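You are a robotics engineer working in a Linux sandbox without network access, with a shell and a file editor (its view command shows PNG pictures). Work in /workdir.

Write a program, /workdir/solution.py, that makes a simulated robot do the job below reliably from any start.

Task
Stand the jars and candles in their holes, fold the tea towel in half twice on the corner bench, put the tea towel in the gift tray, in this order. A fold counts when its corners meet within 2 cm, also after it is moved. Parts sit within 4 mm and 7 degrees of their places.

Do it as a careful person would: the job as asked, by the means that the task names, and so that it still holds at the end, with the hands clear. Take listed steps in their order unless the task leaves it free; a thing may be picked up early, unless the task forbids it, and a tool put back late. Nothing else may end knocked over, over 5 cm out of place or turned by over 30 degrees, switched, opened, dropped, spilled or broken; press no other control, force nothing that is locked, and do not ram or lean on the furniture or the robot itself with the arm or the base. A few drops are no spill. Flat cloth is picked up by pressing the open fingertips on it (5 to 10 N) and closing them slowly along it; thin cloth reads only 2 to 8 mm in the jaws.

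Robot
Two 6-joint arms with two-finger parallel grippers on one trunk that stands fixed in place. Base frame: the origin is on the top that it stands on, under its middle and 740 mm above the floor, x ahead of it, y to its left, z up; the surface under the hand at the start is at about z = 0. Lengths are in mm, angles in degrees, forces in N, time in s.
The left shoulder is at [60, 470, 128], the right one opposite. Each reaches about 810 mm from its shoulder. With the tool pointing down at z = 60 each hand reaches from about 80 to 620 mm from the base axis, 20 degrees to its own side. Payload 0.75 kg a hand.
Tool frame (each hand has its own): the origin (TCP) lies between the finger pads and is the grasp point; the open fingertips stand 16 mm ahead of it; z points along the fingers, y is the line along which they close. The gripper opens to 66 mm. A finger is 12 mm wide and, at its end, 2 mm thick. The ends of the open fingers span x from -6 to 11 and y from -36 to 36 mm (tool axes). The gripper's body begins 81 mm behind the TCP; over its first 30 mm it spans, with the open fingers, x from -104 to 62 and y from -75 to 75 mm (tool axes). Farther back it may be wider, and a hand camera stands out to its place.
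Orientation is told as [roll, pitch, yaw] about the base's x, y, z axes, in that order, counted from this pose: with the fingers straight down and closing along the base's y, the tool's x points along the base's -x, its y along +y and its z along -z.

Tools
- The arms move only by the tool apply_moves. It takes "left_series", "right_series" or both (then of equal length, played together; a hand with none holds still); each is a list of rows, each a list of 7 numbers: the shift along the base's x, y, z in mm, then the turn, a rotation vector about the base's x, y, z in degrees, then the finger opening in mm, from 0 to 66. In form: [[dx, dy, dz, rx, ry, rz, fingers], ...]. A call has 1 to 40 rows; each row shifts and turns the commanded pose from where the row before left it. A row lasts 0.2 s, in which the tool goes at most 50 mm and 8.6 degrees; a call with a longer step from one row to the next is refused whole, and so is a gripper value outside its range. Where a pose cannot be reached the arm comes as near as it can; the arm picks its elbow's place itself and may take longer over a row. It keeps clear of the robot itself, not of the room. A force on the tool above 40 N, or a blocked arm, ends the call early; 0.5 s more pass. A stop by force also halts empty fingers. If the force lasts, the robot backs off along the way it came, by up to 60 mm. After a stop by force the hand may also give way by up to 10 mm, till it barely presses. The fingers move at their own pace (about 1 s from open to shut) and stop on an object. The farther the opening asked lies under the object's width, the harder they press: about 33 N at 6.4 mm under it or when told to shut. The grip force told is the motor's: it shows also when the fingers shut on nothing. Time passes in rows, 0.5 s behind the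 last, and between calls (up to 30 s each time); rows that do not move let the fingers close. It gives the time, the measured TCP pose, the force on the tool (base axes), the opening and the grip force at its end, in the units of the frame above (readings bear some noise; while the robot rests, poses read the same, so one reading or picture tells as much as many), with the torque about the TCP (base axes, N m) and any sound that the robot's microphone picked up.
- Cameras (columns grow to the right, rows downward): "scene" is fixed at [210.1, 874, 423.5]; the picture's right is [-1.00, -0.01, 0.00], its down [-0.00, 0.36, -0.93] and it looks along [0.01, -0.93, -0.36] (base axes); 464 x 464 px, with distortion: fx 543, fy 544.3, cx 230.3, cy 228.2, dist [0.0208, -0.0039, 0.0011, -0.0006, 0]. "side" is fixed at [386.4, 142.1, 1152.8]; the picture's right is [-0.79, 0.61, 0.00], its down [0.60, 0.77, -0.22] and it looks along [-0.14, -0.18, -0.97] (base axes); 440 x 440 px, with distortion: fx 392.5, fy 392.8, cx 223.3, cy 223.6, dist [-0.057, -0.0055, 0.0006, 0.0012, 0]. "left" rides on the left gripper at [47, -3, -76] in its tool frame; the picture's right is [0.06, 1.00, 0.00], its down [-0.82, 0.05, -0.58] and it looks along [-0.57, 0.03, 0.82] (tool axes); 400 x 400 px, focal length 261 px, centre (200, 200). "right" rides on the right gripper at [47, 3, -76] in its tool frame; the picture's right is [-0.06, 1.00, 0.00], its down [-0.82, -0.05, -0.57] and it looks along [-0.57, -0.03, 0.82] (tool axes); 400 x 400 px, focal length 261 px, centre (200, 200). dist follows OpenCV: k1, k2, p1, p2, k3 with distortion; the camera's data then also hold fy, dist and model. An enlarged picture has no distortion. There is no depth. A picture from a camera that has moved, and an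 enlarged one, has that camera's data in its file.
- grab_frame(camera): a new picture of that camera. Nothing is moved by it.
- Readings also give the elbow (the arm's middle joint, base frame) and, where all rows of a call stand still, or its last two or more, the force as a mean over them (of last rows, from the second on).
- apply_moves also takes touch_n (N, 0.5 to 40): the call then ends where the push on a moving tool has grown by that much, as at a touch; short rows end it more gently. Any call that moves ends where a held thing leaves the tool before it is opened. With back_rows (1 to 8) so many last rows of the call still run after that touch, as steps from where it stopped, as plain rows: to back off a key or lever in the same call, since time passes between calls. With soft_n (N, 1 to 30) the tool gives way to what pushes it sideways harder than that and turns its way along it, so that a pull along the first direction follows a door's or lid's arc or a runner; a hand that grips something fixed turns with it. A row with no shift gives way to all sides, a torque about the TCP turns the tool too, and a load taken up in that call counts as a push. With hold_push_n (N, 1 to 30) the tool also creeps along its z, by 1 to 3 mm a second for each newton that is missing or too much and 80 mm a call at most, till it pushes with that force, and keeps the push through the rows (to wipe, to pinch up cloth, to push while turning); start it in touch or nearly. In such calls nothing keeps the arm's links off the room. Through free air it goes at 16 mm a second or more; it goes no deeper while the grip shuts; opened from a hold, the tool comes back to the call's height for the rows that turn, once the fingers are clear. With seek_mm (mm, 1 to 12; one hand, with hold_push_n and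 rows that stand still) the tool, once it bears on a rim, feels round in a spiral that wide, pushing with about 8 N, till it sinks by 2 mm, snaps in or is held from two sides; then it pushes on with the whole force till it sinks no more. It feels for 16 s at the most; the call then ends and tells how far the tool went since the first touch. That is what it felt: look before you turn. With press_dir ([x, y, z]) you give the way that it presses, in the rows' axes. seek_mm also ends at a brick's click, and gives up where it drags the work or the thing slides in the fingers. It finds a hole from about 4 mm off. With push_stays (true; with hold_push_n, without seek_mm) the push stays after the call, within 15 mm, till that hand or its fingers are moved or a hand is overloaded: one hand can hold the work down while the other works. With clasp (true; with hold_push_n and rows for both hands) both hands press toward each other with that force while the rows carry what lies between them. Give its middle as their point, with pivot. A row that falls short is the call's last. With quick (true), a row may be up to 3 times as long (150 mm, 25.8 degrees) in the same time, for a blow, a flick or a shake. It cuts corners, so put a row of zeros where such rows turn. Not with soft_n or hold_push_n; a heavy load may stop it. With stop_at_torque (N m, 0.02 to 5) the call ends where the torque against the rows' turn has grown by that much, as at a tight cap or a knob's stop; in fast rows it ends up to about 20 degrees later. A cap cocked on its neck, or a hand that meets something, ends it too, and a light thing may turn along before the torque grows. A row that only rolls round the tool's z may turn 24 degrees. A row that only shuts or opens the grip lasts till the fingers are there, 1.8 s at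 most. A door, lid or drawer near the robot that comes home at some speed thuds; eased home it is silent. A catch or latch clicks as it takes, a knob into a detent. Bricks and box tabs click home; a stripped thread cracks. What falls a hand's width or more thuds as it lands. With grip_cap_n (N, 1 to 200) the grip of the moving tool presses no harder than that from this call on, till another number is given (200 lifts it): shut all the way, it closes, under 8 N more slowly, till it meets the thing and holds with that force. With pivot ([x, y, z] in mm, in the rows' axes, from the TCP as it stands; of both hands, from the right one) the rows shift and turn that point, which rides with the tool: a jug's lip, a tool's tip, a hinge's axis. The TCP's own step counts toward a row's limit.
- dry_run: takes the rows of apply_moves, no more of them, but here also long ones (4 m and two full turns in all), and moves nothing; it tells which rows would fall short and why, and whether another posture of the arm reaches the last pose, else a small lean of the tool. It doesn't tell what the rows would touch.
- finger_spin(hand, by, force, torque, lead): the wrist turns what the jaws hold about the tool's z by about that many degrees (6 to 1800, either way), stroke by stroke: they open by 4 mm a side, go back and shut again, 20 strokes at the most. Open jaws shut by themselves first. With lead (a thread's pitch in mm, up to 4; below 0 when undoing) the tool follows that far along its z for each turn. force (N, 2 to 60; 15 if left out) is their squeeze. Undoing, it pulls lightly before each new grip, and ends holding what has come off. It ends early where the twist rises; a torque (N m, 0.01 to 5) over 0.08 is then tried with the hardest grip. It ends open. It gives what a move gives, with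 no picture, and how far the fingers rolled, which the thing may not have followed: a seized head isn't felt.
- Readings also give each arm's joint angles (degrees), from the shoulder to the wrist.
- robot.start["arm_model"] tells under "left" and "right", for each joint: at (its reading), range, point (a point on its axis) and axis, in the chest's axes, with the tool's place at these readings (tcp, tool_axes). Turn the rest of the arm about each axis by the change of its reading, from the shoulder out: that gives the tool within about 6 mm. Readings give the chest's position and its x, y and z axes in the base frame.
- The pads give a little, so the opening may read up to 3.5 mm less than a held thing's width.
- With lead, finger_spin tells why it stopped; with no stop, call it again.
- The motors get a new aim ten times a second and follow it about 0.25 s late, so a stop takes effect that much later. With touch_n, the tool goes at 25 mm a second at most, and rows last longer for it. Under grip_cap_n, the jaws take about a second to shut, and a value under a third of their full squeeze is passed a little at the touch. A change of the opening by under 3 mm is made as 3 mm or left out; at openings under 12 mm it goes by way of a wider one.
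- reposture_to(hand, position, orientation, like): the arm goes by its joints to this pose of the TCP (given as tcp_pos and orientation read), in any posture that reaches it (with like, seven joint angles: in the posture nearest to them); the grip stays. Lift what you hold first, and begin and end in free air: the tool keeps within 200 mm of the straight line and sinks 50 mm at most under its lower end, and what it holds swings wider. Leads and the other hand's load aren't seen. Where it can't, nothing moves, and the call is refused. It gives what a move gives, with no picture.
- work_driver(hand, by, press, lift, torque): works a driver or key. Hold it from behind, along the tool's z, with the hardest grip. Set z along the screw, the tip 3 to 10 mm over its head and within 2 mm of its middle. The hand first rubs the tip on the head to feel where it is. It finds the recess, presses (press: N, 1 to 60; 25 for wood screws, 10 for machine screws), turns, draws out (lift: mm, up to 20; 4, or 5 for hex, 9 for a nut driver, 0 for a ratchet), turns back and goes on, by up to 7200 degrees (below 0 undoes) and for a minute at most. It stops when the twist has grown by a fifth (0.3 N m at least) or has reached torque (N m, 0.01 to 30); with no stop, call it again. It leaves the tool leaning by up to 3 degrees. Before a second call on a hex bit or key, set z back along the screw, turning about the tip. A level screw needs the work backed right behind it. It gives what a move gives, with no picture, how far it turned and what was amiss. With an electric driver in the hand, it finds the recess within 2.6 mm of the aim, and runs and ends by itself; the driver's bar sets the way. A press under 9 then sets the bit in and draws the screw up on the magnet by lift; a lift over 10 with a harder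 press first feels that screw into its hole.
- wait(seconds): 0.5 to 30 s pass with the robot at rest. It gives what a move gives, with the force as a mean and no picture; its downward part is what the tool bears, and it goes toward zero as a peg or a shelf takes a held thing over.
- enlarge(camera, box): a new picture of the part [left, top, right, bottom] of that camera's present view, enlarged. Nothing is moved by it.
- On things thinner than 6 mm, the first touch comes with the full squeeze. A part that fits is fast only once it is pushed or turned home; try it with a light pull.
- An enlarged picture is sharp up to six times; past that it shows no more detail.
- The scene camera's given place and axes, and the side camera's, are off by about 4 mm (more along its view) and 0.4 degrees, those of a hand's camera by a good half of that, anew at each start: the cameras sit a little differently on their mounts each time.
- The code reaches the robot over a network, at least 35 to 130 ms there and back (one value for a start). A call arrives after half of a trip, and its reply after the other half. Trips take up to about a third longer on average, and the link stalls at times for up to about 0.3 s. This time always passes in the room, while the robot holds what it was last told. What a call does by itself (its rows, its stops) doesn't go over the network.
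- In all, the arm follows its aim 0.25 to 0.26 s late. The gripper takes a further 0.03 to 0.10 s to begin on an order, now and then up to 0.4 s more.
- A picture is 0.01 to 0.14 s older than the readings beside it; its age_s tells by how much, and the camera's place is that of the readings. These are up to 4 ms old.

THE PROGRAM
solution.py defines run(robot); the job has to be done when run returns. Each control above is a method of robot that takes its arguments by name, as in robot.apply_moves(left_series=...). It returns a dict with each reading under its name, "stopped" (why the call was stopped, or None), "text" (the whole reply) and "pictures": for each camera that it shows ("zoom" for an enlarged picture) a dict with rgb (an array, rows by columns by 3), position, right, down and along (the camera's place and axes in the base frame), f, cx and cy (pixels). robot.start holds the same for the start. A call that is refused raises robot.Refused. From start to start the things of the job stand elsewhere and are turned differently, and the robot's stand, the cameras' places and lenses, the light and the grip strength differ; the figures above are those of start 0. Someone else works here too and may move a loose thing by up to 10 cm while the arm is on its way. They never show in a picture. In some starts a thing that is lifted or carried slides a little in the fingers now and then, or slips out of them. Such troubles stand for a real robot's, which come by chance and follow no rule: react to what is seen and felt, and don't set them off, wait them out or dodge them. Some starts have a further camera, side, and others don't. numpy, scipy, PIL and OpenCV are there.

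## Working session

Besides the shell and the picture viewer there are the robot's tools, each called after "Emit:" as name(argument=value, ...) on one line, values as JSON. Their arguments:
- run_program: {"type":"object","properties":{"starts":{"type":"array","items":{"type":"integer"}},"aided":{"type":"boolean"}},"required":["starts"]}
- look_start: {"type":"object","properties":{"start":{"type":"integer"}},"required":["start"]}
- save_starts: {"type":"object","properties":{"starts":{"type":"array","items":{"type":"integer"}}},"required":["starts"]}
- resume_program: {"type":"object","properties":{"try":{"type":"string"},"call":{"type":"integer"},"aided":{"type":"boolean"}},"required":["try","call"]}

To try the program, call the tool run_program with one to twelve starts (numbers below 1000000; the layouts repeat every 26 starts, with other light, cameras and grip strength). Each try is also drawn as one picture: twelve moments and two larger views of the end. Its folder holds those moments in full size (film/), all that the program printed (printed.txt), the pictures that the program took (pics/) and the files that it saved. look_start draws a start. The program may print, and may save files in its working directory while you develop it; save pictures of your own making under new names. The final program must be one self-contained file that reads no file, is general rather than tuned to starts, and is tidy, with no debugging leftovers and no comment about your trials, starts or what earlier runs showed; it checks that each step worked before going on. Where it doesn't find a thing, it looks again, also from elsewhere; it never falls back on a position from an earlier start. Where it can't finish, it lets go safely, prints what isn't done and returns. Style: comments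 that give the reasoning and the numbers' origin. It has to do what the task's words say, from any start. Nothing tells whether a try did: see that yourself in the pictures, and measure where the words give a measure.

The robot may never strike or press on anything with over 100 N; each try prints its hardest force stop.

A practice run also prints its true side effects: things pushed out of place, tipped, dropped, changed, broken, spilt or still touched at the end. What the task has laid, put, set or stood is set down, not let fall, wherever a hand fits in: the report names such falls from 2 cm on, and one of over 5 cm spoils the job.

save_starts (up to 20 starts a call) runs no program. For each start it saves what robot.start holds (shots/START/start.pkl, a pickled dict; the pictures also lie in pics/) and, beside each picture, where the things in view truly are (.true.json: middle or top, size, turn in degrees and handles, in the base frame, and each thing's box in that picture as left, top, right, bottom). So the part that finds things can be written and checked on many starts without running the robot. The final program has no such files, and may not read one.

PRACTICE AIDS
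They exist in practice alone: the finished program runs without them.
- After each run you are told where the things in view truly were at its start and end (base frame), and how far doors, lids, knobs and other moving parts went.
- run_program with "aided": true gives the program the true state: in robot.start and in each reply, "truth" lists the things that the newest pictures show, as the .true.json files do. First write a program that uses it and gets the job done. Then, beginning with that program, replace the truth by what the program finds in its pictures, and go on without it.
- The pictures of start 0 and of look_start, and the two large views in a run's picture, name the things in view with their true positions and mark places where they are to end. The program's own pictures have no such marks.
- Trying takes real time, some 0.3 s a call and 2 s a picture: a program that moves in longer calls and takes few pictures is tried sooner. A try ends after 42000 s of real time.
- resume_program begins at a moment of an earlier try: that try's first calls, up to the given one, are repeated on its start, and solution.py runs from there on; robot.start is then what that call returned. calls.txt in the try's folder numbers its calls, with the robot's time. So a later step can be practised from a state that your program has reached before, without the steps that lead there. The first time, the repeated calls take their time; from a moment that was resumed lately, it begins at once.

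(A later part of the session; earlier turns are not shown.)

View /workdir/runs/119_start106/film.png

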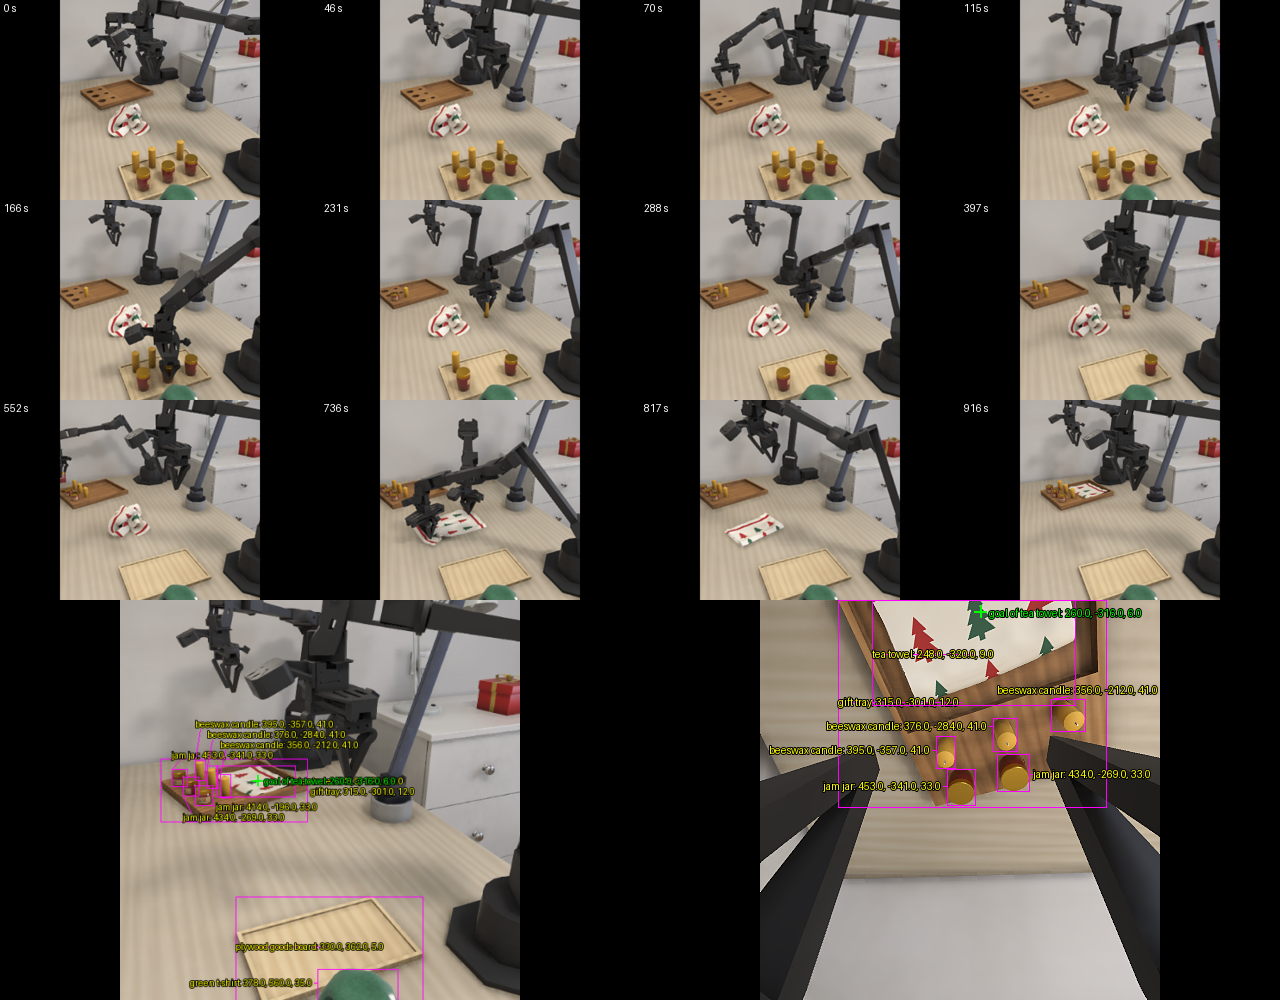

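```bash
cd /workdir; ls runs/119_start106 runs/119_start106/pics | head -30; ls runs/119_start106/pics | tail -30; cat dev/corn.py; python3 dev/corn.py 116
```

```text
runs/119_start106:
calls.txt
film
film.png
pics
printed.txt
solution.py

runs/119_start106/pics:
000_left.json
000_left.png
000_right.json
000_right.png
000_scene.json
000_scene.png
000_side.json
000_side.png
002_left.json
002_left.png
004_right.json
004_right.png
007_right.json
007_right.png
009_right.json
009_right.png
012_right.json
012_right.png
014_zoom.json
014_zoom.png
018_zoom.json
474_right.json
474_right.png
487_zoom.json
487_zoom.png
496_zoom.json
496_zoom.png
498_left.json
498_left.png
499_right.json
499_right.png
522_left.json
522_left.png
523_right.json
523_right.png
529_zoom.json
529_zoom.png
537_zoom.json
537_zoom.png
540_right.json
540_right.png
570_zoom.json
570_zoom.png
577_right.json
577_right.png
585_right.json
585_right.png
587_right.json
587_right.png
589_zoom.json
589_zoom.png
# corn.py RUN [starts]: corners per stage in the towel's frame (along, across, z), relative to corner 2
import sys,glob,re,numpy as np
run=sys.argv[1]
for d in sorted(glob.glob(f'/workdir/runs/{run}_start*'),key=lambda d:int(d.split('start')[-1])):
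    s=d.split('start')[-1]
    if sys.argv[2:] and s not in sys.argv[2:]: continue
    last=None; tag=''
    for l in open(d+'/notes.txt'):
        if 'fold_over' in l and 'SLIP' not in l: tag='fold2'
        if 'take_quarter' in l and 'SLIP' not in l: tag='bay'
        m=re.match(r'#(\d+) t\d+ (QUARTER|HALF) (.*)',l)
        if not m or 'gaps' not in l: continue
        C=np.array(re.findall(r'\((-?\d+),(-?\d+),(-?\d+)\)',l)[-4:],float)
        if m.group(2)=='HALF':
            a=re.search(r'\)a(-?\d+)',l)
            if not a: continue
            a=np.radians(float(a.group(1))+180); U=np.array([[np.cos(a),np.sin(a),0],[-np.sin(a),np.cos(a),0]])
            half=f"half top-bottom: left {(U@(C[0]-C[1])).round()} right {(U@(C[3]-C[2])).round()} w {np.linalg.norm(C[1]-C[2]):.0f}"; continue
        q=re.search(r"'\((-?\d+),(-?\d+),0\)', (-?\d+), (\d+), (\d+)",l)
        if not q: continue
        mid=np.array([float(q.group(1)),float(q.group(2)),0]); a=np.radians(float(q.group(3)))
        U=np.array([[-np.sin(a),np.cos(a),0],[np.cos(a),np.sin(a),0]])
        if (U@(C.mean(0)-mid))[0]<0: U=-U
        o=np.argsort(C[:,2]+[0,0,0,0]); P=np.c_[(C-C[2])@U.T,C[:,2]]
        g=max(np.linalg.norm(C[i]-C[j]) for i in range(4) for j in range(i))
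        if last is not None and np.abs(P-last).max()<2.5: continue
        if tag=='fold2': print(s,half)
        last=P; print(f"  {tag or 'turn':6}",' '.join(f"c{i}({P[i,0]:3.0f},{P[i,1]:3.0f},z{P[i,2]:2.0f})" for i in(3,0,1)),f"max {g:.0f} {q.group(4)}x{q.group(5)}"); tag=''
2 half top-bottom: left [0. 2.] right [-2.  1.] w 263
  fold2  c3( -2, -5,z10) c0(  4, -1,z 1) c1(  4,  1,z 6) max 12 140x200
  bay    c3(  2,-11,z14) c0(  0, -4,z 7) c1(  1, -2,z11) max 11 141x202
5 half top-bottom: left [-2. -2.] right [-19. -20.] w 263
  fold2  c3(-10,-30,z 6) c0( -1,  3,z 1) c1(  1,  3,z 4) max 35 141x203
  turn   c3(-14,-29,z 6) c0( -1,  4,z 1) c1( -1,  3,z 4) max 35 138x202
  bay    c3( -8,-31,z12) c0( -0, -2,z 7) c1(  1, -3,z 9) max 32 140x207
7 half top-bottom: left [1. 2.] right [-5. -1.] w 265
  fold2  c3( -5, -4,z 7) c0(  1,  0,z 1) c1( -0,  1,z 3) max 9 142x200
  turn   c3( -0, -9,z 7) c0(  0, -1,z 1) c1( -1,  1,z 3) max 11 141x206
  bay    c3(  7,-15,z10) c0( -2, -2,z 7) c1(  0, -2,z 9) max 17 142x205
9 half top-bottom: left [-2. -2.] right [-1. -1.] w 260
  fold2  c3( -4, -4,z 6) c0( 11, -1,z 1) c1( 13, -2,z 4) max 17 140x205
  turn   c3( -1, -3,z 6) c0( 11, -4,z 1) c1( 11, -4,z 5) max 13 138x208
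  bay    c3(  8, -7,z11) c0(  4, -1,z 7) c1(  9, -4,z 9) max 10 141x206
12 half top-bottom: left [  4. -13.] right [ 6. -4.] w 246
  fold2  c3(  3,  6,z 9) c0( 15,  9,z 3) c1( 12,  6,z 1) max 21 139x203
  turn   c3(  1,  9,z 9) c0( 14,  9,z 3) c1( 12,  7,z 1) max 21 139x203
13 half top-bottom: left [-1. -3.] right [-6. -3.] w 268
  fold2  c3(  1,-16,z 6) c0(  4, -1,z 1) c1(  6, -4,z 4) max 16 140x201
  bay    c3(  4,-15,z12) c0(  0,  0,z 7) c1(  3, -5,z 9) max 16 140x204
18 half top-bottom: left [1. 7.] right [-15. -13.] w 257
  fold2  c3(-58,-218,z11) c0( 25, -9,z 1) c1( 24,-10,z 4) max 226 221x197
19 half top-bottom: left [-0.  1.] right [-2. -5.] w 267
  fold2  c3(  3,-13,z 5) c0( -1,  5,z 1) c1( -1,  4,z 3) max 19 140x204
  turn   c3(  1,-13,z 6) c0( -1,  2,z 1) c1( -2,  3,z 3) max 16 136x203
  bay    c3(  4,-11,z11) c0( -3, -1,z 7) c1( -1, -3,z 8) max 12 140x205
24 half top-bottom: left [-1.  2.] right [-1.  2.] w 255
  fold2  c3( -7, -4,z14) c0(  4, 14,z 1) c1(  6, 15,z 5) max 25 142x198
  turn   c3(  4,-12,z 5) c0(  5, -2,z 1) c1(  5,  1,z 3) max 14 141x204
  bay    c3( 10,-17,z11) c0(  6, -4,z 7) c1( 10, -6,z 9) max 20 145x200
```

```bash
cd /workdir && ls runs/119_start106/pics/*zoom.png | tail -9; ls runs/119_start113/pics/*zoom.png | tail -9; python3 - <<'E'
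import glob,cv2,numpy as np
rows=[]
for s in (106,113):
    fs=sorted(glob.glob(f'runs/119_start{s}/pics/*zoom.png'))
    fs=[f for f in fs][-8:]
    ims=[cv2.putText(cv2.resize(cv2.imread(f),(380,380)),f[-12:-9],(5,20),0,0.6,(0,0,255),2) for f in fs]
    rows+= [np.hstack(ims[:4]),np.hstack(ims[4:])]
cv2.imwrite('viz/a.png',np.vstack(rows))
E
```

```text
runs/119_start106/pics/458_zoom.png
runs/119_start106/pics/470_zoom.png
runs/119_start106/pics/471_zoom.png
runs/119_start106/pics/487_zoom.png
runs/119_start106/pics/496_zoom.png
runs/119_start106/pics/529_zoom.png
runs/119_start106/pics/537_zoom.png
runs/119_start106/pics/570_zoom.png
runs/119_start106/pics/589_zoom.png
runs/119_start113/pics/444_zoom.png
runs/119_start113/pics/455_zoom.png
runs/119_start113/pics/456_zoom.png
runs/119_start113/pics/472_zoom.png
runs/119_start113/pics/482_zoom.png
runs/119_start113/pics/517_zoom.png
runs/119_start113/pics/526_zoom.png
runs/119_start113/pics/557_zoom.png
runs/119_start113/pics/569_zoom.png
```

View /workdir/viz/a.png

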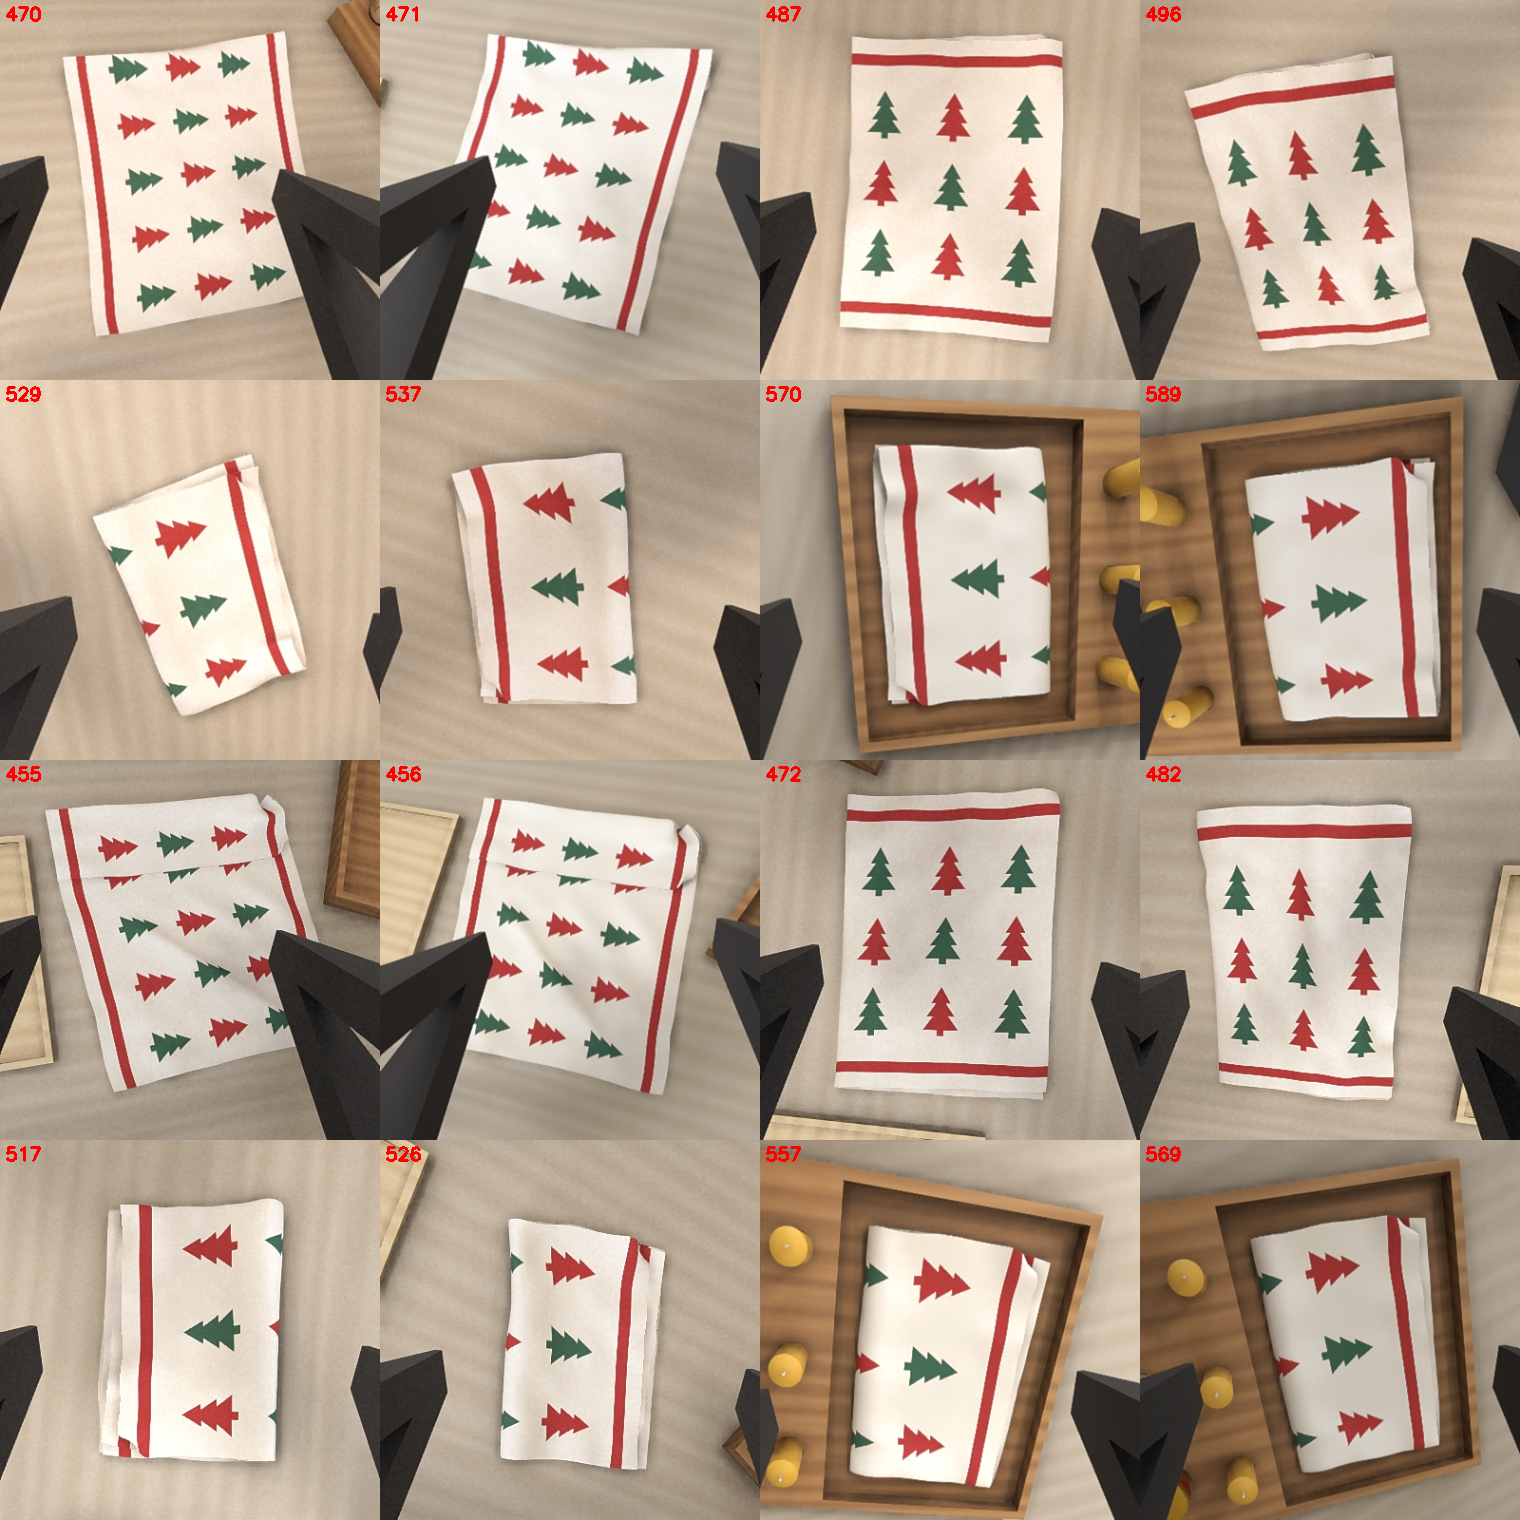

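```bash
cd /workdir && ls runs/119_start113/pics/*.png | awk -F/ '{print $4}' | tail -42 | tr '\n' ' '; python3 - <<'E'
import glob,cv2,numpy as np
def crop(s,n,x,y,h):
    im=cv2.imread(f'runs/119_start{s}/pics/{n}_zoom.png'); k=im.shape[0]/380
    print(im.shape)
    c=cv2.getRectSubPix(im,(int(2*h*k),int(2*h*k)),(x*k,y*k))
    return cv2.putText(cv2.resize(c,(380,380),interpolation=cv2.INTER_CUBIC),f'{s}:{n}',(5,20),0,0.6,(0,0,255),2)
def full(s,n): return cv2.putText(cv2.resize(cv2.imread(f'runs/119_start{s}/pics/{n}_zoom.png'),(380,380)),f'{s}:{n}',(5,20),0,0.6,(0,0,255),2)
z=lambda s:[f.split('/')[-1][:3] for f in sorted(glob.glob(f'runs/119_start{s}/pics/*zoom.png'))]
a=z(113); b=z(106); print(a[-16:],b[-16:])
rows=[np.hstack([crop(113,455,270,80,50),crop(113,456,305,105,50),crop(113,517,130,300,35),crop(113,557,270,125,35)]),
np.hstack([crop(106,529,240,85,35),crop(106,537,115,310,35),crop(106,570,150,310,35),crop(106,589,270,90,35)]),
np.hstack([full(113,n) for n in a[-12:-8]]),np.hstack([full(106,n) for n in b[-12:-8]])]
cv2.imwrite('viz/a.png',np.vstack(rows))
E
```

```text
380_right.png 381_zoom.png 382_zoom.png 396_left.png 397_right.png 398_zoom.png 399_zoom.png 409_left.png 410_right.png 411_zoom.png 412_zoom.png 414_left.png 415_right.png 416_zoom.png 417_zoom.png 427_left.png 428_right.png 429_zoom.png 430_zoom.png 441_left.png 442_right.png 443_zoom.png 444_zoom.png 453_left.png 454_right.png 455_zoom.png 456_zoom.png 458_left.png 459_right.png 472_zoom.png 482_zoom.png 484_left.png 485_right.png 510_left.png 511_right.png 517_zoom.png 526_zoom.png 528_right.png 557_zoom.png 564_right.png 566_right.png 569_zoom.png ['411', '412', '416', '417', '429', '430', '443', '444', '455', '456', '472', '482', '517', '526', '557', '569'] ['058', '059', '429', '430',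 '441', '442', '457', '458', '470', '471', '487', '496', '529', '537', '570', '589']
(400, 400, 3)
(400, 400, 3)
(400, 400, 3)
(400, 400, 3)
(400, 400, 3)
(400, 400, 3)
(400, 400, 3)
(400, 400, 3)
```

View /workdir/viz/a.png

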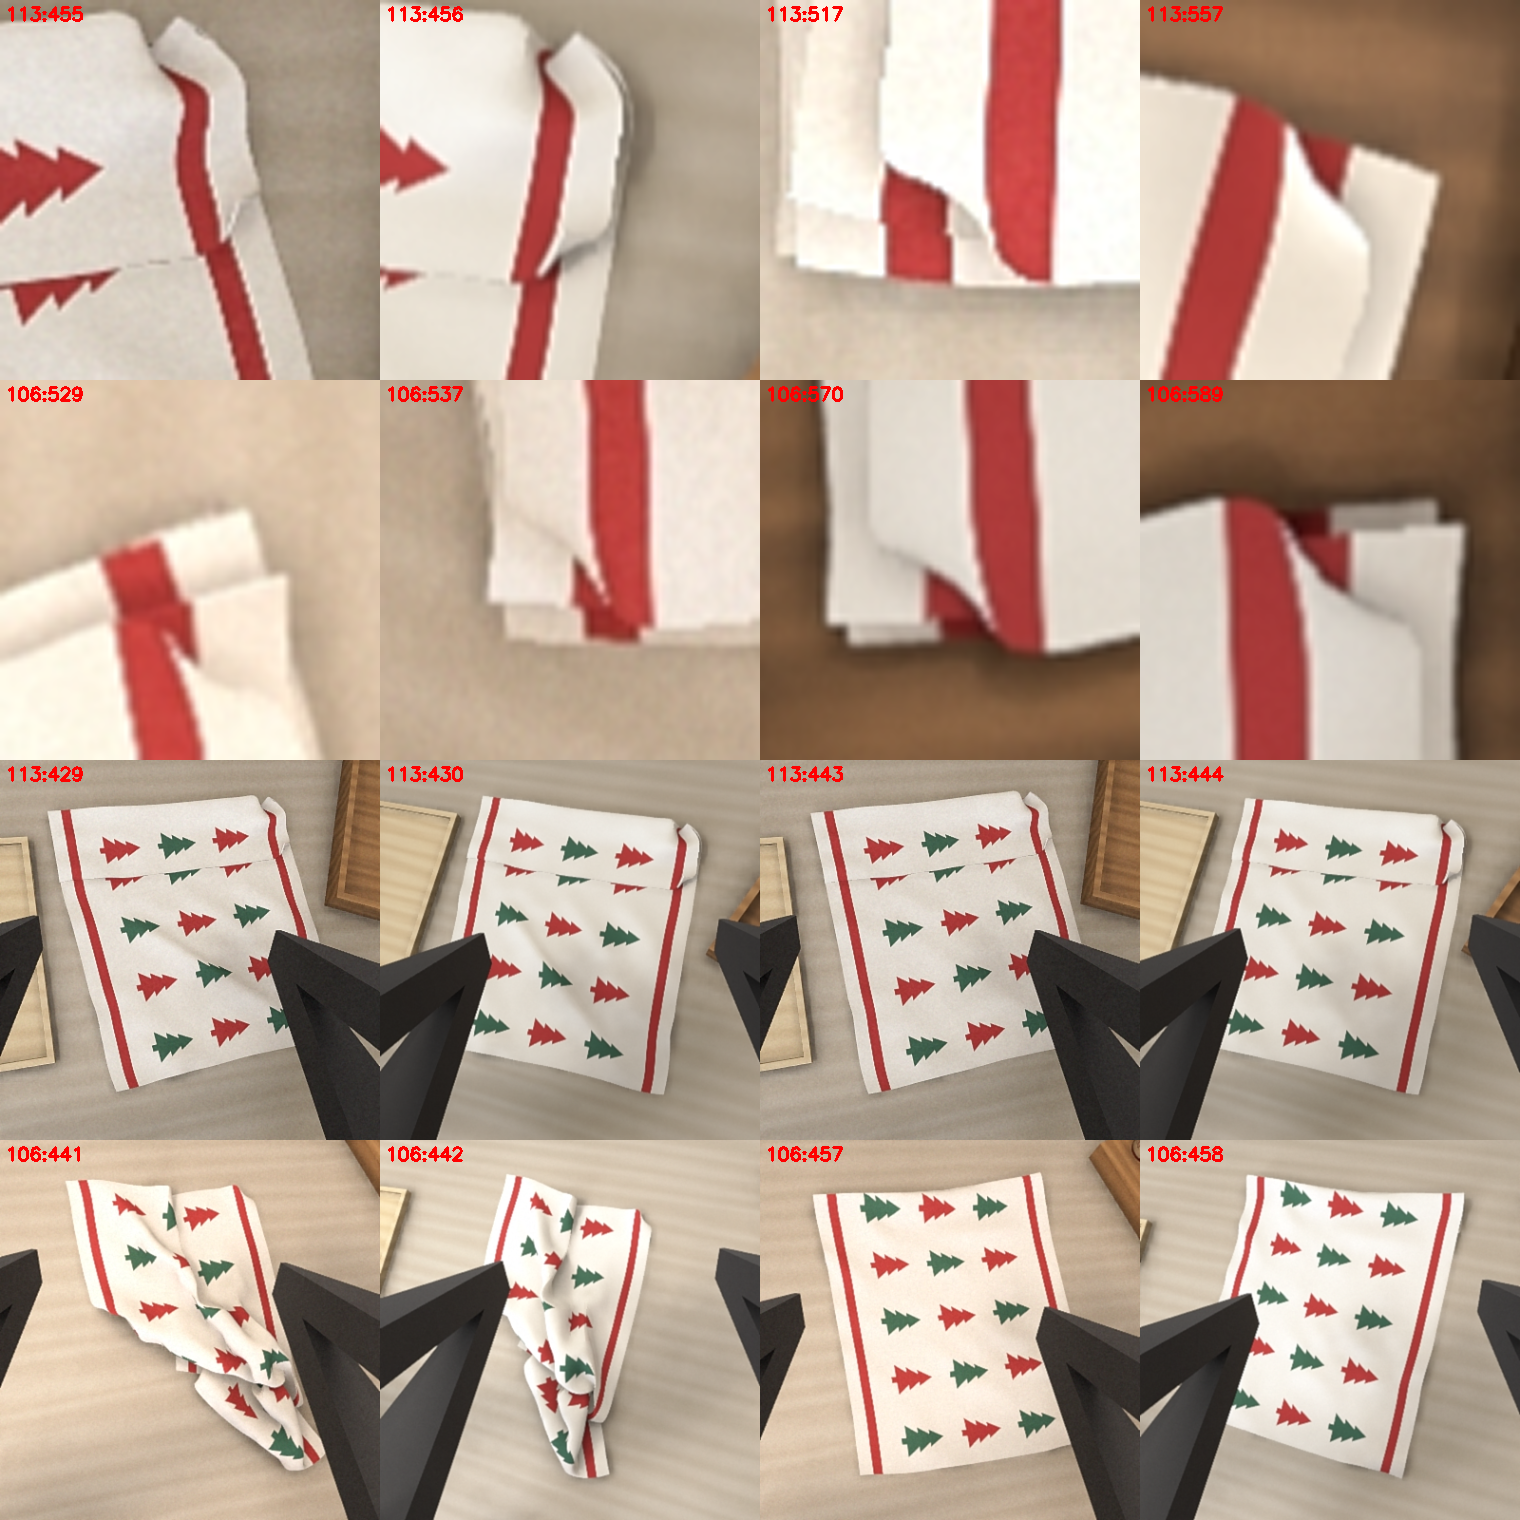

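```bash
cd /workdir && cat dev/off.py; cat dev/t90.py | head -40; cat dev/pics.py; cat exp/e1.py; grep -h "hang_out\|LOOK" runs/116_start5/notes.txt | cut -c1-220
```

```text
import sys,pickle,glob,json; sys.path.insert(0,'/workdir/dev')
import numpy as np
_src=''.join(open(p).read() for p in sorted(glob.glob('/workdir/src/*.py')))
exec(compile(_src,'/workdir/dev/_all.py','exec')); open('/workdir/dev/_all.py','w').write(_src)
np.set_printoptions(precision=2,suppress=True,linewidth=200)
def ori2R(o): return Rotation.from_euler('xyz',o,degrees=True).as_matrix()@FINGERS_DOWN
def rawpic(h,p,last,rgb=None,tint=None):
    ax=Rotation.from_matrix(np.array([p['right'],p['down'],p['along']]).T).as_matrix()
    return Picture(h,p['rgb'] if rgb is None else rgb,Lens(vec(p['position']),ax,p['f'],vec(p['cx'],p['cy'])),(vec(last[h+'_tcp_pos']),ori2R(last[h+'_orientation'])),last[h+'_opening'],tint)
def shot(s): return pickle.load(open(f'/workdir/shots/{s}/start.pkl','rb'))
def truth(s): return json.load(open(f'/workdir/shots/{s}/pics/000_scene.true.json'))['things']
class FakeRobot:
    def __init__(s,start): s.start=start
def mkeyes(st):
    b=Body(FakeRobot(shot(st%26) if isinstance(st,int) else st)); return b,Eyes(b)
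def kept(run,n):
    d=pickle.load(open(f'/workdir/runs/{run}/k{n:03d}.pkl','rb')); rgb=cv2.imread(f'/workdir/runs/{run}/p{n:03d}.png')[:,:,::-1]
    p=Picture(d['hand'],rgb,Lens(*d['lens']),d['tool'],d['opening'],d['tint']); p.truth=d['truth']; return p
def towel_truth(p): return np.array([t for t in p.truth if t['name']=='tea towel'][0]['own_corners'])
def plan_rgb(p,plan,z=2): return np.clip(plan.draw(p.lens,p.rgb,z),0,255).astype(np.uint8)[:,:,::-1].copy()
def moves(run):
    f=open(f'/workdir/runs/{run}/moves.pkl','rb'); o=[]
    while True:
        try: o.append(pickle.load(f))
        except EOFError: return o
def jac(h,q):
    fr,el,wr,tcp=links(h,q); s=-SIDE[h]
    ax=[s*fr[0][:,2],fr[1][:,1],fr[2][:,1],s*fr[3][:,2],fr[4][:,1],s*fr[5][:,2]]; pv=[SHOULDER[h]]*2+[el]+[wr]*3
    return np.array([vec(np.cross(a,tcp-p)/1000,a) for a,p in zip(ax,pv)]).T
# fold 2: where the left fingertip was (model) at the grip and at the release, against the true corners before and after
import sys,glob,re,pickle,numpy as np
sys.path.insert(0,'/workdir/dev')
exec(''.join(open(p).read() for p in sorted(glob.glob('/workdir/src/*.py'))))
np.set_printoptions(precision=0,suppress=True)
run=sys.argv[1]
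for d in sorted(glob.glob(f'/workdir/runs/{run}_start*'),key=lambda d:int(d.split('start')[-1])):
    lines=open(d+'/notes.txt').read().split('\n'); ms=[]; f=open(d+'/moves.pkl','rb')
    while 1:
        try: ms.append(pickle.load(f))
        except EOFError: break
    terms=pickle.load(open(d+'/cal.pkl','rb'))[4]
    def tip(r,h):
        a=Arm(h); a.bias.terms=terms[h]; a.read(r); p,x=a.pose; return p+x@TIP
    cs=lambda l:np.array(re.findall(r'\((-?\d+),(-?\d+),(-?\d+)\)',l)[-4:],float)
    for i,l in enumerate(lines):
        if ' fold_over ' in l and 'SLIP' not in l:
            H=[x for x in lines[:i] if ' HALF ' in x][-1]; sg=[x for x in lines[:i] if ' sight ' in x][-1]; Q=lines[i+1]
            t0,t1=(float(re.search(r' t(\d+)',x).group(1)) for x in(sg,l)); seq=[r for n,kw,r in ms if t0<=r['clock']<=t1+.6]
            A,B=cs(H),cs(Q); a=float(re.search(r'\)a(-?\d+)',H).group(1))+90; U=np.array([toward(a+90),toward(a)])
            o=(A[2]+A[3])/2; P=lambda p:U@(p-o)
            g=[k for k,r in enumerate(seq) if r['left_opening']<12]; grip,rel=seq[g[1]],seq[g[-1]]
            print(d.split('start')[-1],'sight',sg.split('->')[1].split('open')[0],'near c0,c1',P(A[0]),P(A[1]),'Lgrip',P(tip(grip,LEFT)),'Lrel',P(tip(rel,LEFT)),'R',P(tip(grip,RIGHT)),P(tip(rel,RIGHT)),'| c2 moved',U@(B[2]-A[2]),'c0',P(B[0]),'c1',P(B[1]),'op',grip['left_opening'],rel['left_opening'],rel['right_opening'])
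# pics.py RUN cols size [RUN/]start:n-m,k ...: raw pictures of a run
import sys,cv2,numpy as np,glob,os
run,cols,size=sys.argv[1],int(sys.argv[2]),int(sys.argv[3]); ims=[]
if os.path.exists('/workdir/viz/a.png'): os.remove('/workdir/viz/a.png')
for a in sys.argv[4:]:
    if '/' in a: run,a=a.split('/')
    r=run
    if ':' in a: s,a=a.split(':'); r=f'{run}_start{s}'
    r=glob.glob(f'/workdir/runs/{r}' if 'start' in r else f'/workdir/runs/{r}_*')[0]
    for rng in a.split(','):
      lo,hi=(rng.split('-')+[rng])[:2]
      for n in range(int(lo),int(hi)+1):
        if not os.path.exists(f'{r}/p{n:03d}.png'): continue
        im=cv2.resize(cv2.imread(f'{r}/p{n:03d}.png'),(size,size),interpolation=cv2.INTER_AREA); cv2.putText(im,f"{r.split('start')[-1]}:{n}",(4,14),0,.5,(0,255,255),2); ims.append(im)
ims+=[ims[0]*0]*(-len(ims)%cols); cv2.imwrite('/workdir/viz/a.png',np.vstack([np.hstack(ims[i:i+cols]) for i in range(0,len(ims),cols)]))
def run(robot):
    begin(robot,'116')
    cloth=t.survey(); pairs=end_pairs(open_corners(cloth),toward(0)*-0.3); note([[c.square for c in p] for p in pairs])
    t.hang_out(pairs[0]); cloth=t.survey(); y=t.flat_layers(cloth)
    c=S.corners()[3]; S.zoomat('scene',c,50); S.zoomat('scene',[330,0,0],220)
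    note([(short(k),k.square) for k in open_corners(cloth)])
#48 t90 LOOK [15, 16, 17, 18, 19, 20] (382,89,2) (315,-38,1) (332,-131,1) (457,47,1) gaps [143, 217, 85, 94, 225, 165]
#53 t93 LOOK [21, 22, 23, 24] (382,89,2) (315,-38,1) (332,-131,1) (457,47,1) gaps [143, 217, 85, 94, 225, 165]
#64 t121 LOOK [25, 26, 27, 28] (504,144,1) (292,40,1) (134,-65,1) (475,-21,4) gaps [236, 343, 167, 189, 424, 192]
#74 t161 hang_out [C1(495,127,0)L152,C-1(501,-24,0)L378] -> True open 43.9 44.3
#79 t166 LOOK [29, 30, 31, 32] (456,160,1) (220,142,3) (216,-128,1) (470,-100,3) gaps [236, 255, 260, 270, 374, 347]
#92 t192 LOOK [33, 34, 35, 36] (453,153,1) (214,148,3) (221,-126,1) (475,-106,3) gaps [239, 254, 259, 274, 362, 364]
```

```bash
cd /workdir && cat src/20_motion.py src/75_site.py
```

```text
# ---------------------------------------------------------------- moving

ROW_TIME, ROW_TURN, MAX_ROWS = 0.2, 7.8, 40


def parked(hand):
    return vec(300, 330 * SIDE[hand], 280), tool_axes(0)


class Arm:
    """One arm: its last reading, and how far each joint's command stands ahead of it (its play).

    The command itself is never told. For each joint, a Kalman filter over the play and the
    friction's size learns both from where the free arm comes to rest."""

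    def __init__(self, hand):
        self.hand = hand
        self.play, self.friction = np.zeros(6), np.ones(6)
        self.doubt = np.tile(np.diag([1.0, 0.25 ** 2]), (6, 1, 1))
        self.asked_opening = None
        self.bias = PoseBias(hand)

    def read(self, reply):
        get = lambda name: reply[f"{self.hand}_{name}"]
        self.read_place = vec(get("tcp_pos"))
        self.read_axes = Rotation.from_euler("xyz", get("orientation"), degrees=True).as_matrix() @ FINGERS_DOWN
        self.force = vec(get("wrist_force"))
        self.opening = get("opening")
        self.grip = get("grasp_force")
        if self.asked_opening is None:
            self.asked_opening = 0.0 if self.grip > 5 else min(self.opening, 66.0)

    @property
    def pose(self):
        return self.bias.true_pose(self.read_place, self.read_axes)

    @property
    def place(self):
        return self.pose[0]

    @property
    def axes(self):
        return self.pose[1]

    def command(self, q):
        frames, _, _, tcp = links(self.hand, q + joint_lag(self.hand, q)[0] + self.play)
        return tcp, frames[5]

    def rows(self, poses, opening):
        """Rows that take the arm through `poses` (as read), with the joints' lag allowed for."""
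        q = joints(self.hand, self.read_place, self.read_axes)
        place, axes = self.command(q)
        rows, play = [], self.play
        for pose in poses:
            next_q = joints(self.hand, *pose)
            friction = joint_lag(self.hand, next_q)[1] * self.friction
            self.play = np.clip(self.play + 5 * (next_q - q), -friction, friction)
            next_place, next_axes = self.command(next_q)
            rows.append(vec(next_place - place, rotvec(next_axes @ axes.T), opening).tolist())
            q, place, axes = next_q, next_place, next_axes
        self.play = play
        return rows

    def moved(self, rows, reply, bearing):
        """Takes a move's reply; what the rows asked and the joints did not follow is their play."""
        before = expected = joints(self.hand, self.read_place, self.read_axes)
        place, axes = self.command(before)
        for row in rows:
            place, axes = place + row[:3], turn(row[3:6]) @ axes
            asked = joints(self.hand, place, axes)
            weight, friction = joint_lag(self.hand, expected)
            way = np.clip((asked - weight - expected) / (friction * self.friction), -1, 1)
            expected = asked - weight - way * friction * self.friction
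        self.read(reply)
        self.asked_opening = rows[-1][6]
        q = joints(self.hand, self.read_place, self.read_axes)
        weight, friction = joint_lag(self.hand, q)
        self.play = asked - q - weight
        if reply["stopped"] or f"{self.hand} hand out of reach" in reply["text"]:
            self.play = np.clip(-weight, -friction, friction)
        elif not bearing:
            self.doubt[:, 0, 0] += (0.15 * friction) ** 2 * (abs(q - before).sum() / 20 + 0.1)
            for j in range(6):
                if abs(q[j] - before[j]) > 0.08 and abs(way[j]) > 0.9:
                    self.learn_play(j, np.sign(way[j]) * friction[j])
                elif abs(self.play[j]) > friction[j] * self.friction[j]:
                    self.learn_play(j, np.sign(self.play[j]) * friction[j])

    def learn_play(self, j, edge):
        """Joint j was dragged along, so its play is truly at this edge of the friction's band."""
        slopes, noise = vec(1, edge), (0.3 * abs(edge) + 0.02) ** 2
        surprise = self.play[j] - edge * self.friction[j]
        if surprise ** 2 > 6 * (slopes @ self.doubt[j] @ slopes + noise):
            # The robot has shifted the command by itself, as it does to keep up a push.
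            self.doubt[j, 0, 0] += 25 * surprise ** 2
        gain = self.doubt[j] @ slopes / (slopes @ self.doubt[j] @ slopes + noise)
        self.doubt[j] -= np.outer(gain, slopes @ self.doubt[j])
        self.play[j] -= gain[0] * surprise
        self.friction[j] = np.clip(self.friction[j] + gain[1] * surprise, 0.4, 1.8)


class Body:
    """Moves the two arms along straight lines between true poses."""

    def __init__(self, robot):
        self.robot = robot
        self.arm = {hand: Arm(hand) for hand in HANDS}
        for arm in self.arm.values():
            arm.read(robot.start)

    def apply(self, series, bearing=False, **options):
        """Plays rows for one hand or both; gives why they were stopped, or None.

        `bearing` tells that the move ends against something, which says nothing about friction."""
        parts = np.max([[np.ceil(max(norm(row[:3]) / 49.5, norm(row[3:6]) / 8.5, 1)) for row in rows]
                        for rows in series.values()], axis=0).astype(int).tolist()
        series = {hand: [[v / n for v in row[:6]] + row[6:] for row, n in zip(rows, parts) for _ in range(n)]
                  for hand, rows in series.items()}
        count = len(next(iter(series.values())))
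        for first in range(0, count, MAX_ROWS):
            part = {hand: rows[first:first + MAX_ROWS] for hand, rows in series.items()}
            reply = self.robot.apply_moves(**{f"{hand}_series": rows for hand, rows in part.items()}, **options)
            for hand, arm in self.arm.items():
                if hand in part:
                    arm.moved(part[hand], reply, bearing or "hold_push_n" in options)
                else:
                    arm.read(reply)
            self.reply = reply
            if reply["stopped"]:
                return reply["stopped"]
        return None

    def follow(self, paths, speed=220.0, opening=None, rest=1, **options):
        """Takes each hand in `paths` through its list of (place, axes), the hands in step."""
        knots = {}
        for hand, path in paths.items():
            arm = self.arm[hand]
            places, axes = zip((arm.read_place, arm.read_axes), *(arm.bias.read_pose(*pose) for pose in path))
            knots[hand] = np.array(places), Rotation.from_matrix(np.array(axes))
        length = np.max([np.maximum(np.linalg.norm(np.diff(places, axis=0), axis=1) / (speed * ROW_TIME),
                                    np.degrees((turns[1:] * turns[:-1].inv()).magnitude()) / ROW_TURN)
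                         for places, turns in knots.values()], axis=0)
        times = vec(0, np.cumsum(np.maximum(length, 1e-3)))
        ticks = np.linspace(0, times[-1], int(np.ceil(times[-1])) + 1)[1:]
        series = {}
        for hand, (places, turns) in knots.items():
            arm = self.arm[hand]
            poses = zip(np.array([np.interp(ticks, times, column) for column in places.T]).T,
                        Slerp(times, turns)(ticks).as_matrix())
            asked = arm.asked_opening if opening is None else opening
            series[hand] = arm.rows(poses, asked) + [[0] * 6 + [asked]] * rest
        return self.apply(series, **options)

    def move(self, hand, place, axes=None, **options):
        axes = self.arm[hand].axes if axes is None else axes
        return self.follow({hand: [(vec(place), axes)]}, **options)

    def route(self, hand, goal, height, spread):
        """Up to `height`, outward by `spread`, by the joints to the same beside the goal, and in to it."""
        ends = [within_reach(hand, vec(place[:2], height), axes) if place[2] < height else (place, axes)
                for place, axes in (self.arm[hand].pose, goal)]
        floor = min(place[2] for place, _ in ends)
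        aside = [joints(hand, place + [0, SIDE[hand] * spread, 0], axes) for place, axes in ends]
        between = [links(hand, q) for q in np.linspace(*aside, 14)]
        between = [(vec(tcp[:2], max(tcp[2], floor)), frames[5]) for frames, _, _, tcp in between]
        return [ends[0]] + between + [ends[1], goal]

    def routes(self, goals, height):
        """The most direct routes for the hands in `goals` on which the arms keep apart."""
        still = {hand: self.arm[hand].pose for hand in HANDS if hand not in goals}
        for spread, lift in ((0, 0), (70, 0), (150, 0), (150, 120), (240, 120)):
            paths = {hand: self.route(hand, goal, height + lift, spread) for hand, goal in goals.items()}
            gaps = [clearance({**still, **dict(zip(paths, poses))}, 40) for poses in zip(*paths.values())]
            if min(gaps) >= min(20, gaps[0] - 3, gaps[-1] - 3):
                return paths
        raise Trouble("the arms are in each other's way")

    def travel(self, goals, height=150.0, **options):
        """Moves to the poses in `goals`, not sideways below `height`.

        Up there the joints go straight to their goal, so no joint leaves its range on the way.
        A row that brushes the end of the reach ends its call; the rest is then planned anew."""
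        for _ in range(3):
            stopped = self.follow(self.routes(goals, height), **options)
            if stopped or all(norm(self.arm[hand].place - pose[0]) < 25 for hand, pose in goals.items()):
                break
        return stopped

    def park(self, hands=HANDS, **options):
        return self.travel({hand: parked(hand) for hand in hands}, **options)

    def settle(self, goals, tolerance=2.0, tries=3, **options):
        """Moves to the poses in `goals` and takes up what the soft joints leave over."""
        for _ in range(tries):
            stopped = self.follow({hand: [pose] for hand, pose in goals.items()}, rest=1, **options)
            goals = {hand: pose for hand, pose in goals.items()
                     if norm(self.arm[hand].place - pose[0]) > tolerance}
            if stopped or not goals:
                return stopped
        return None

    def shift(self, shifts, rows=1, **options):
        """Shifts the command as it stands, as is needed while a hand bears on something."""
        return self.apply({hand: [vec(vec(by) / rows, 0, 0, 0, self.arm[hand].asked_opening).tolist()] * rows
                           for hand, by in shifts.items()}, **options)

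    def fingers(self, hands, openings, **options):
        return self.apply({hand: [[0] * 6 + [float(o)] for o in openings] for hand in hands}, **options)


# ---------------------------------------------------------------- the room left for the towel

# The board's floor and rim are 6 and 10 mm high; a candle on it or in its hole reaches up to 80 mm.
BOARD_FLOOR, BOARD_TOP, PARTS_TOP = 6.0, 10.0, 80.0


def rectangle(middle, angle, half, count=12):
    return vec(middle[:2], 0) + raised(box_sides(0, vec(half), count)[0] / 0.975, 0) @ turn_z(angle).T


def cheapest(choices, costs, lack):
    """The choice for which cost and `lack` are least together; the latter is slow to work out."""
    best = (np.inf, None)
    for index in np.argsort(costs):
        if costs[index] >= best[0]:
            break
        best = min(best, (costs[index] + lack(choices[index]), choices[index]), key=lambda entry: entry[0])
    return best[1]


class Site:
    """What the towel and the hands have to keep clear of: tray, board, parts, trunk and wall."""

    def __init__(self, eyes):
        self.eyes = eyes
        self.plan = Plan((0, -100), (660, 620), 2.0)
        self.board = np.zeros(self.plan.shape, bool)
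        self.from_board = np.full(self.plan.shape, 500.0)
        self.loose_parts = []

    def notice(self, picture):
        """Marks the board where the picture shows its tan, and clears it where it shows bench or towel."""
        seen = self.plan.draw(picture.lens, shrink(picture.free & (picture.light > 35), 2), BOARD_TOP) > 0.99
        warmth = self.plan.draw(picture.lens, blur(picture.warmth, 1.0), BOARD_TOP)
        yellow = self.plan.draw(picture.lens, picture.yellow, BOARD_TOP)
        tan = seen & (warmth > 0.11) & (yellow > -0.12) & (self.eyes.tray.distance(self.plan.xy) > 150)
        board = self.board & ~(seen & (warmth < 0.07)) | tan
        for piece in pieces(grow(shrink(board, 3), 3), 1000)[:1]:
            hull = cv2.convexHull(border(piece))
            self.board = cv2.fillConvexPoly(np.zeros(self.plan.shape, np.uint8), hull, 1) > 0
            self.from_board = distance_to(self.board) - distance_to(~self.board)
            self.from_board *= self.plan.step

    @property
    def board_edge(self):
        return np.min(self.plan.xy[self.board][:, 1], initial=250.0)

    def board_gap(self, points):
        return sample(self.from_board, self.plan.cell(points), 300.0)

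    def gap(self, points):
        """Level distance to the nearest thing. Cloth may brush the board, which is low and empty."""
        points = np.asarray(points)
        return np.min([self.eyes.tray.distance(points), self.board_gap(points) + 6, WALL_X - points[..., 0],
                       np.linalg.norm(points[..., :2], axis=-1) - 55], axis=0)

    def room(self, hand, pose, opening):
        """The least gap that an arm in this pose leaves to any of these things."""
        balls, tray = arm_balls(hand, *pose, opening), self.eyes.tray
        places, radii = balls[:, :3], balls[:, 3]
        tall = [(tray.to_base(at, 0), PART_RADIUS[kind]) for kind, at in HOLES]
        tall += [(part.middle, part.radius + 5) for part in self.loose_parts]
        prisms = [(np.maximum(tray.distance(places), -tray.distance(places, BAY_MIDDLE, BAY_HALF)), TRAY_TOP),
                  (self.board_gap(places), BOARD_TOP)]
        prisms += [(np.linalg.norm((places - foot)[:, :2], axis=1) - radius, PARTS_TOP) for foot, radius in tall]
        gaps = [np.hypot(np.maximum(beside, 0), np.maximum(places[:, 2] - top, 0)) - radii for beside, top in prisms]
        # The balls behind the fingers are some 15 mm larger than the hand.
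        above_bench = (places[:, 2] - radii)[2 * len(FINGER_BALLS):] + 15
        return min(np.min(gaps), above_bench.min(), (WALL_X - places[:, 0] - radii).min(), ball_gap(balls, TRUNK_BALLS))

    def lack(self, steps, opening):
        """By how many mm or degrees the worst of these sets of poses is out of reach or too near to something."""
        return max(max(2 - joint_margin(hand, *pose), 5 - self.room(hand, pose, opening), 0)
                   + max(8 - clearance(poses, opening), 0) for poses in steps for hand, pose in poses.items())

    def crowding(self, middles, angle, half):
        """How badly a rectangle of cloth at each of these places would run against something."""
        gaps = self.gap(np.asarray(middles)[..., None, :] + rectangle((0, 0), angle, half, 16))
        return np.maximum(14 - gaps.min(-1), 0) ** 2 / 14 + 0.05 * np.maximum(40 - gaps.min(-1), 0)

    def way_for(self, half, start, goal, handles):
        """The least crowded way for a rectangle of cloth between two poses (middle, angle).

        It goes in steps of up to 10 degrees and 30 mm, and keeps its `handles` well within reach."""
        plan = Plan((120, -200), (470, 300), 10.0)
        turned = wrap(goal[1] - start[1])
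        angles = start[1] + turned * vec([0] * 4, np.linspace(0, 1, int(abs(turned) / 10) + 2), [1] * 4)
        effort = 0.15 * (np.mgrid[-3:4, -3:4] ** 2).sum(0)
        totals = [np.linalg.norm(plan.points(0) - start[0], axis=2) ** 2]
        for angle in angles:
            cost = self.crowding(plan.points(0), angle, half)
            for hand, handle in handles.items():
                places = plan.points(0) + turn_z(angle) @ handle
                cost += np.maximum(170 - np.linalg.norm(places, axis=2), 0)
                cost += np.maximum(np.linalg.norm(places - on_bench(SHOULDER[hand]), axis=2) - 590, 0)
            totals.append(cost + ndimage.grey_erosion(totals[-1], structure=-effort, mode="nearest"))
        way = [goal]
        for total, angle in zip(totals[:0:-1], angles[::-1]):
            step = ((plan.points(0) - way[-1][0]) ** 2).sum(2) / plan.step ** 2
            way.append((plan.points(0).reshape(-1, 3)[(total + 0.15 * step + 1e3 * (step > 19)).argmin()], angle))
        return [start] + way[::-1]

    def best_ways(self, ways, opening):
        """Picks from each hand's list of (cost, poses) so that all is within reach and keeps clear.

        Gives the poses for each hand, and by how many mm or degrees the best choice still falls short."""
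        def lack(hand, poses):
            return (max(2 - min(joint_margin(hand, *pose) for pose in poses), 0)
                    + max(5 - min(self.room(hand, pose, opening) for pose in poses), 0))

        ranked = [sorted(((cost + 10 * (short := lack(hand, poses)), short, poses) for cost, poses in options),
                         key=lambda way: way[0])[:20] for hand, options in ways.items()]
        best = (np.inf, np.inf, None)
        for choice in sorted(product(*ranked), key=lambda choice: sum(way[0] for way in choice)):
            cost, short = (sum(way[i] for way in choice) for i in (0, 1))
            if cost >= best[0]:
                break
            paths = dict(zip(ways, (way[2] for way in choice)))
            close = max(10 - min(clearance(dict(zip(paths, poses)), opening) for poses in zip(*paths.values())), 0)
            best = min(best, (cost + 10 * close, short + close, paths), key=lambda entry: entry[0])
        return best[2], best[1]

    def lane(self):
        """The middle and heading of the roomiest place for the flat towel that both hands reach, and the gap it leaves."""
        def gap(y, angle):
            return self.gap(rectangle((320, y), angle, (LENGTH / 2, WIDTH / 2), 24)).min()

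        def score(place):
            room = gap(*place)
            return min(room, 15) + 0.2 * min(room, 45) - 0.1 * abs(place[0] - 20) - 0.4 * abs(place[1])

        y, angle = max(product(range(-60, 171, 4), range(-12, 13, 2)), key=score)
        return vec(320, y, 0), float(angle), gap(y, angle)
```

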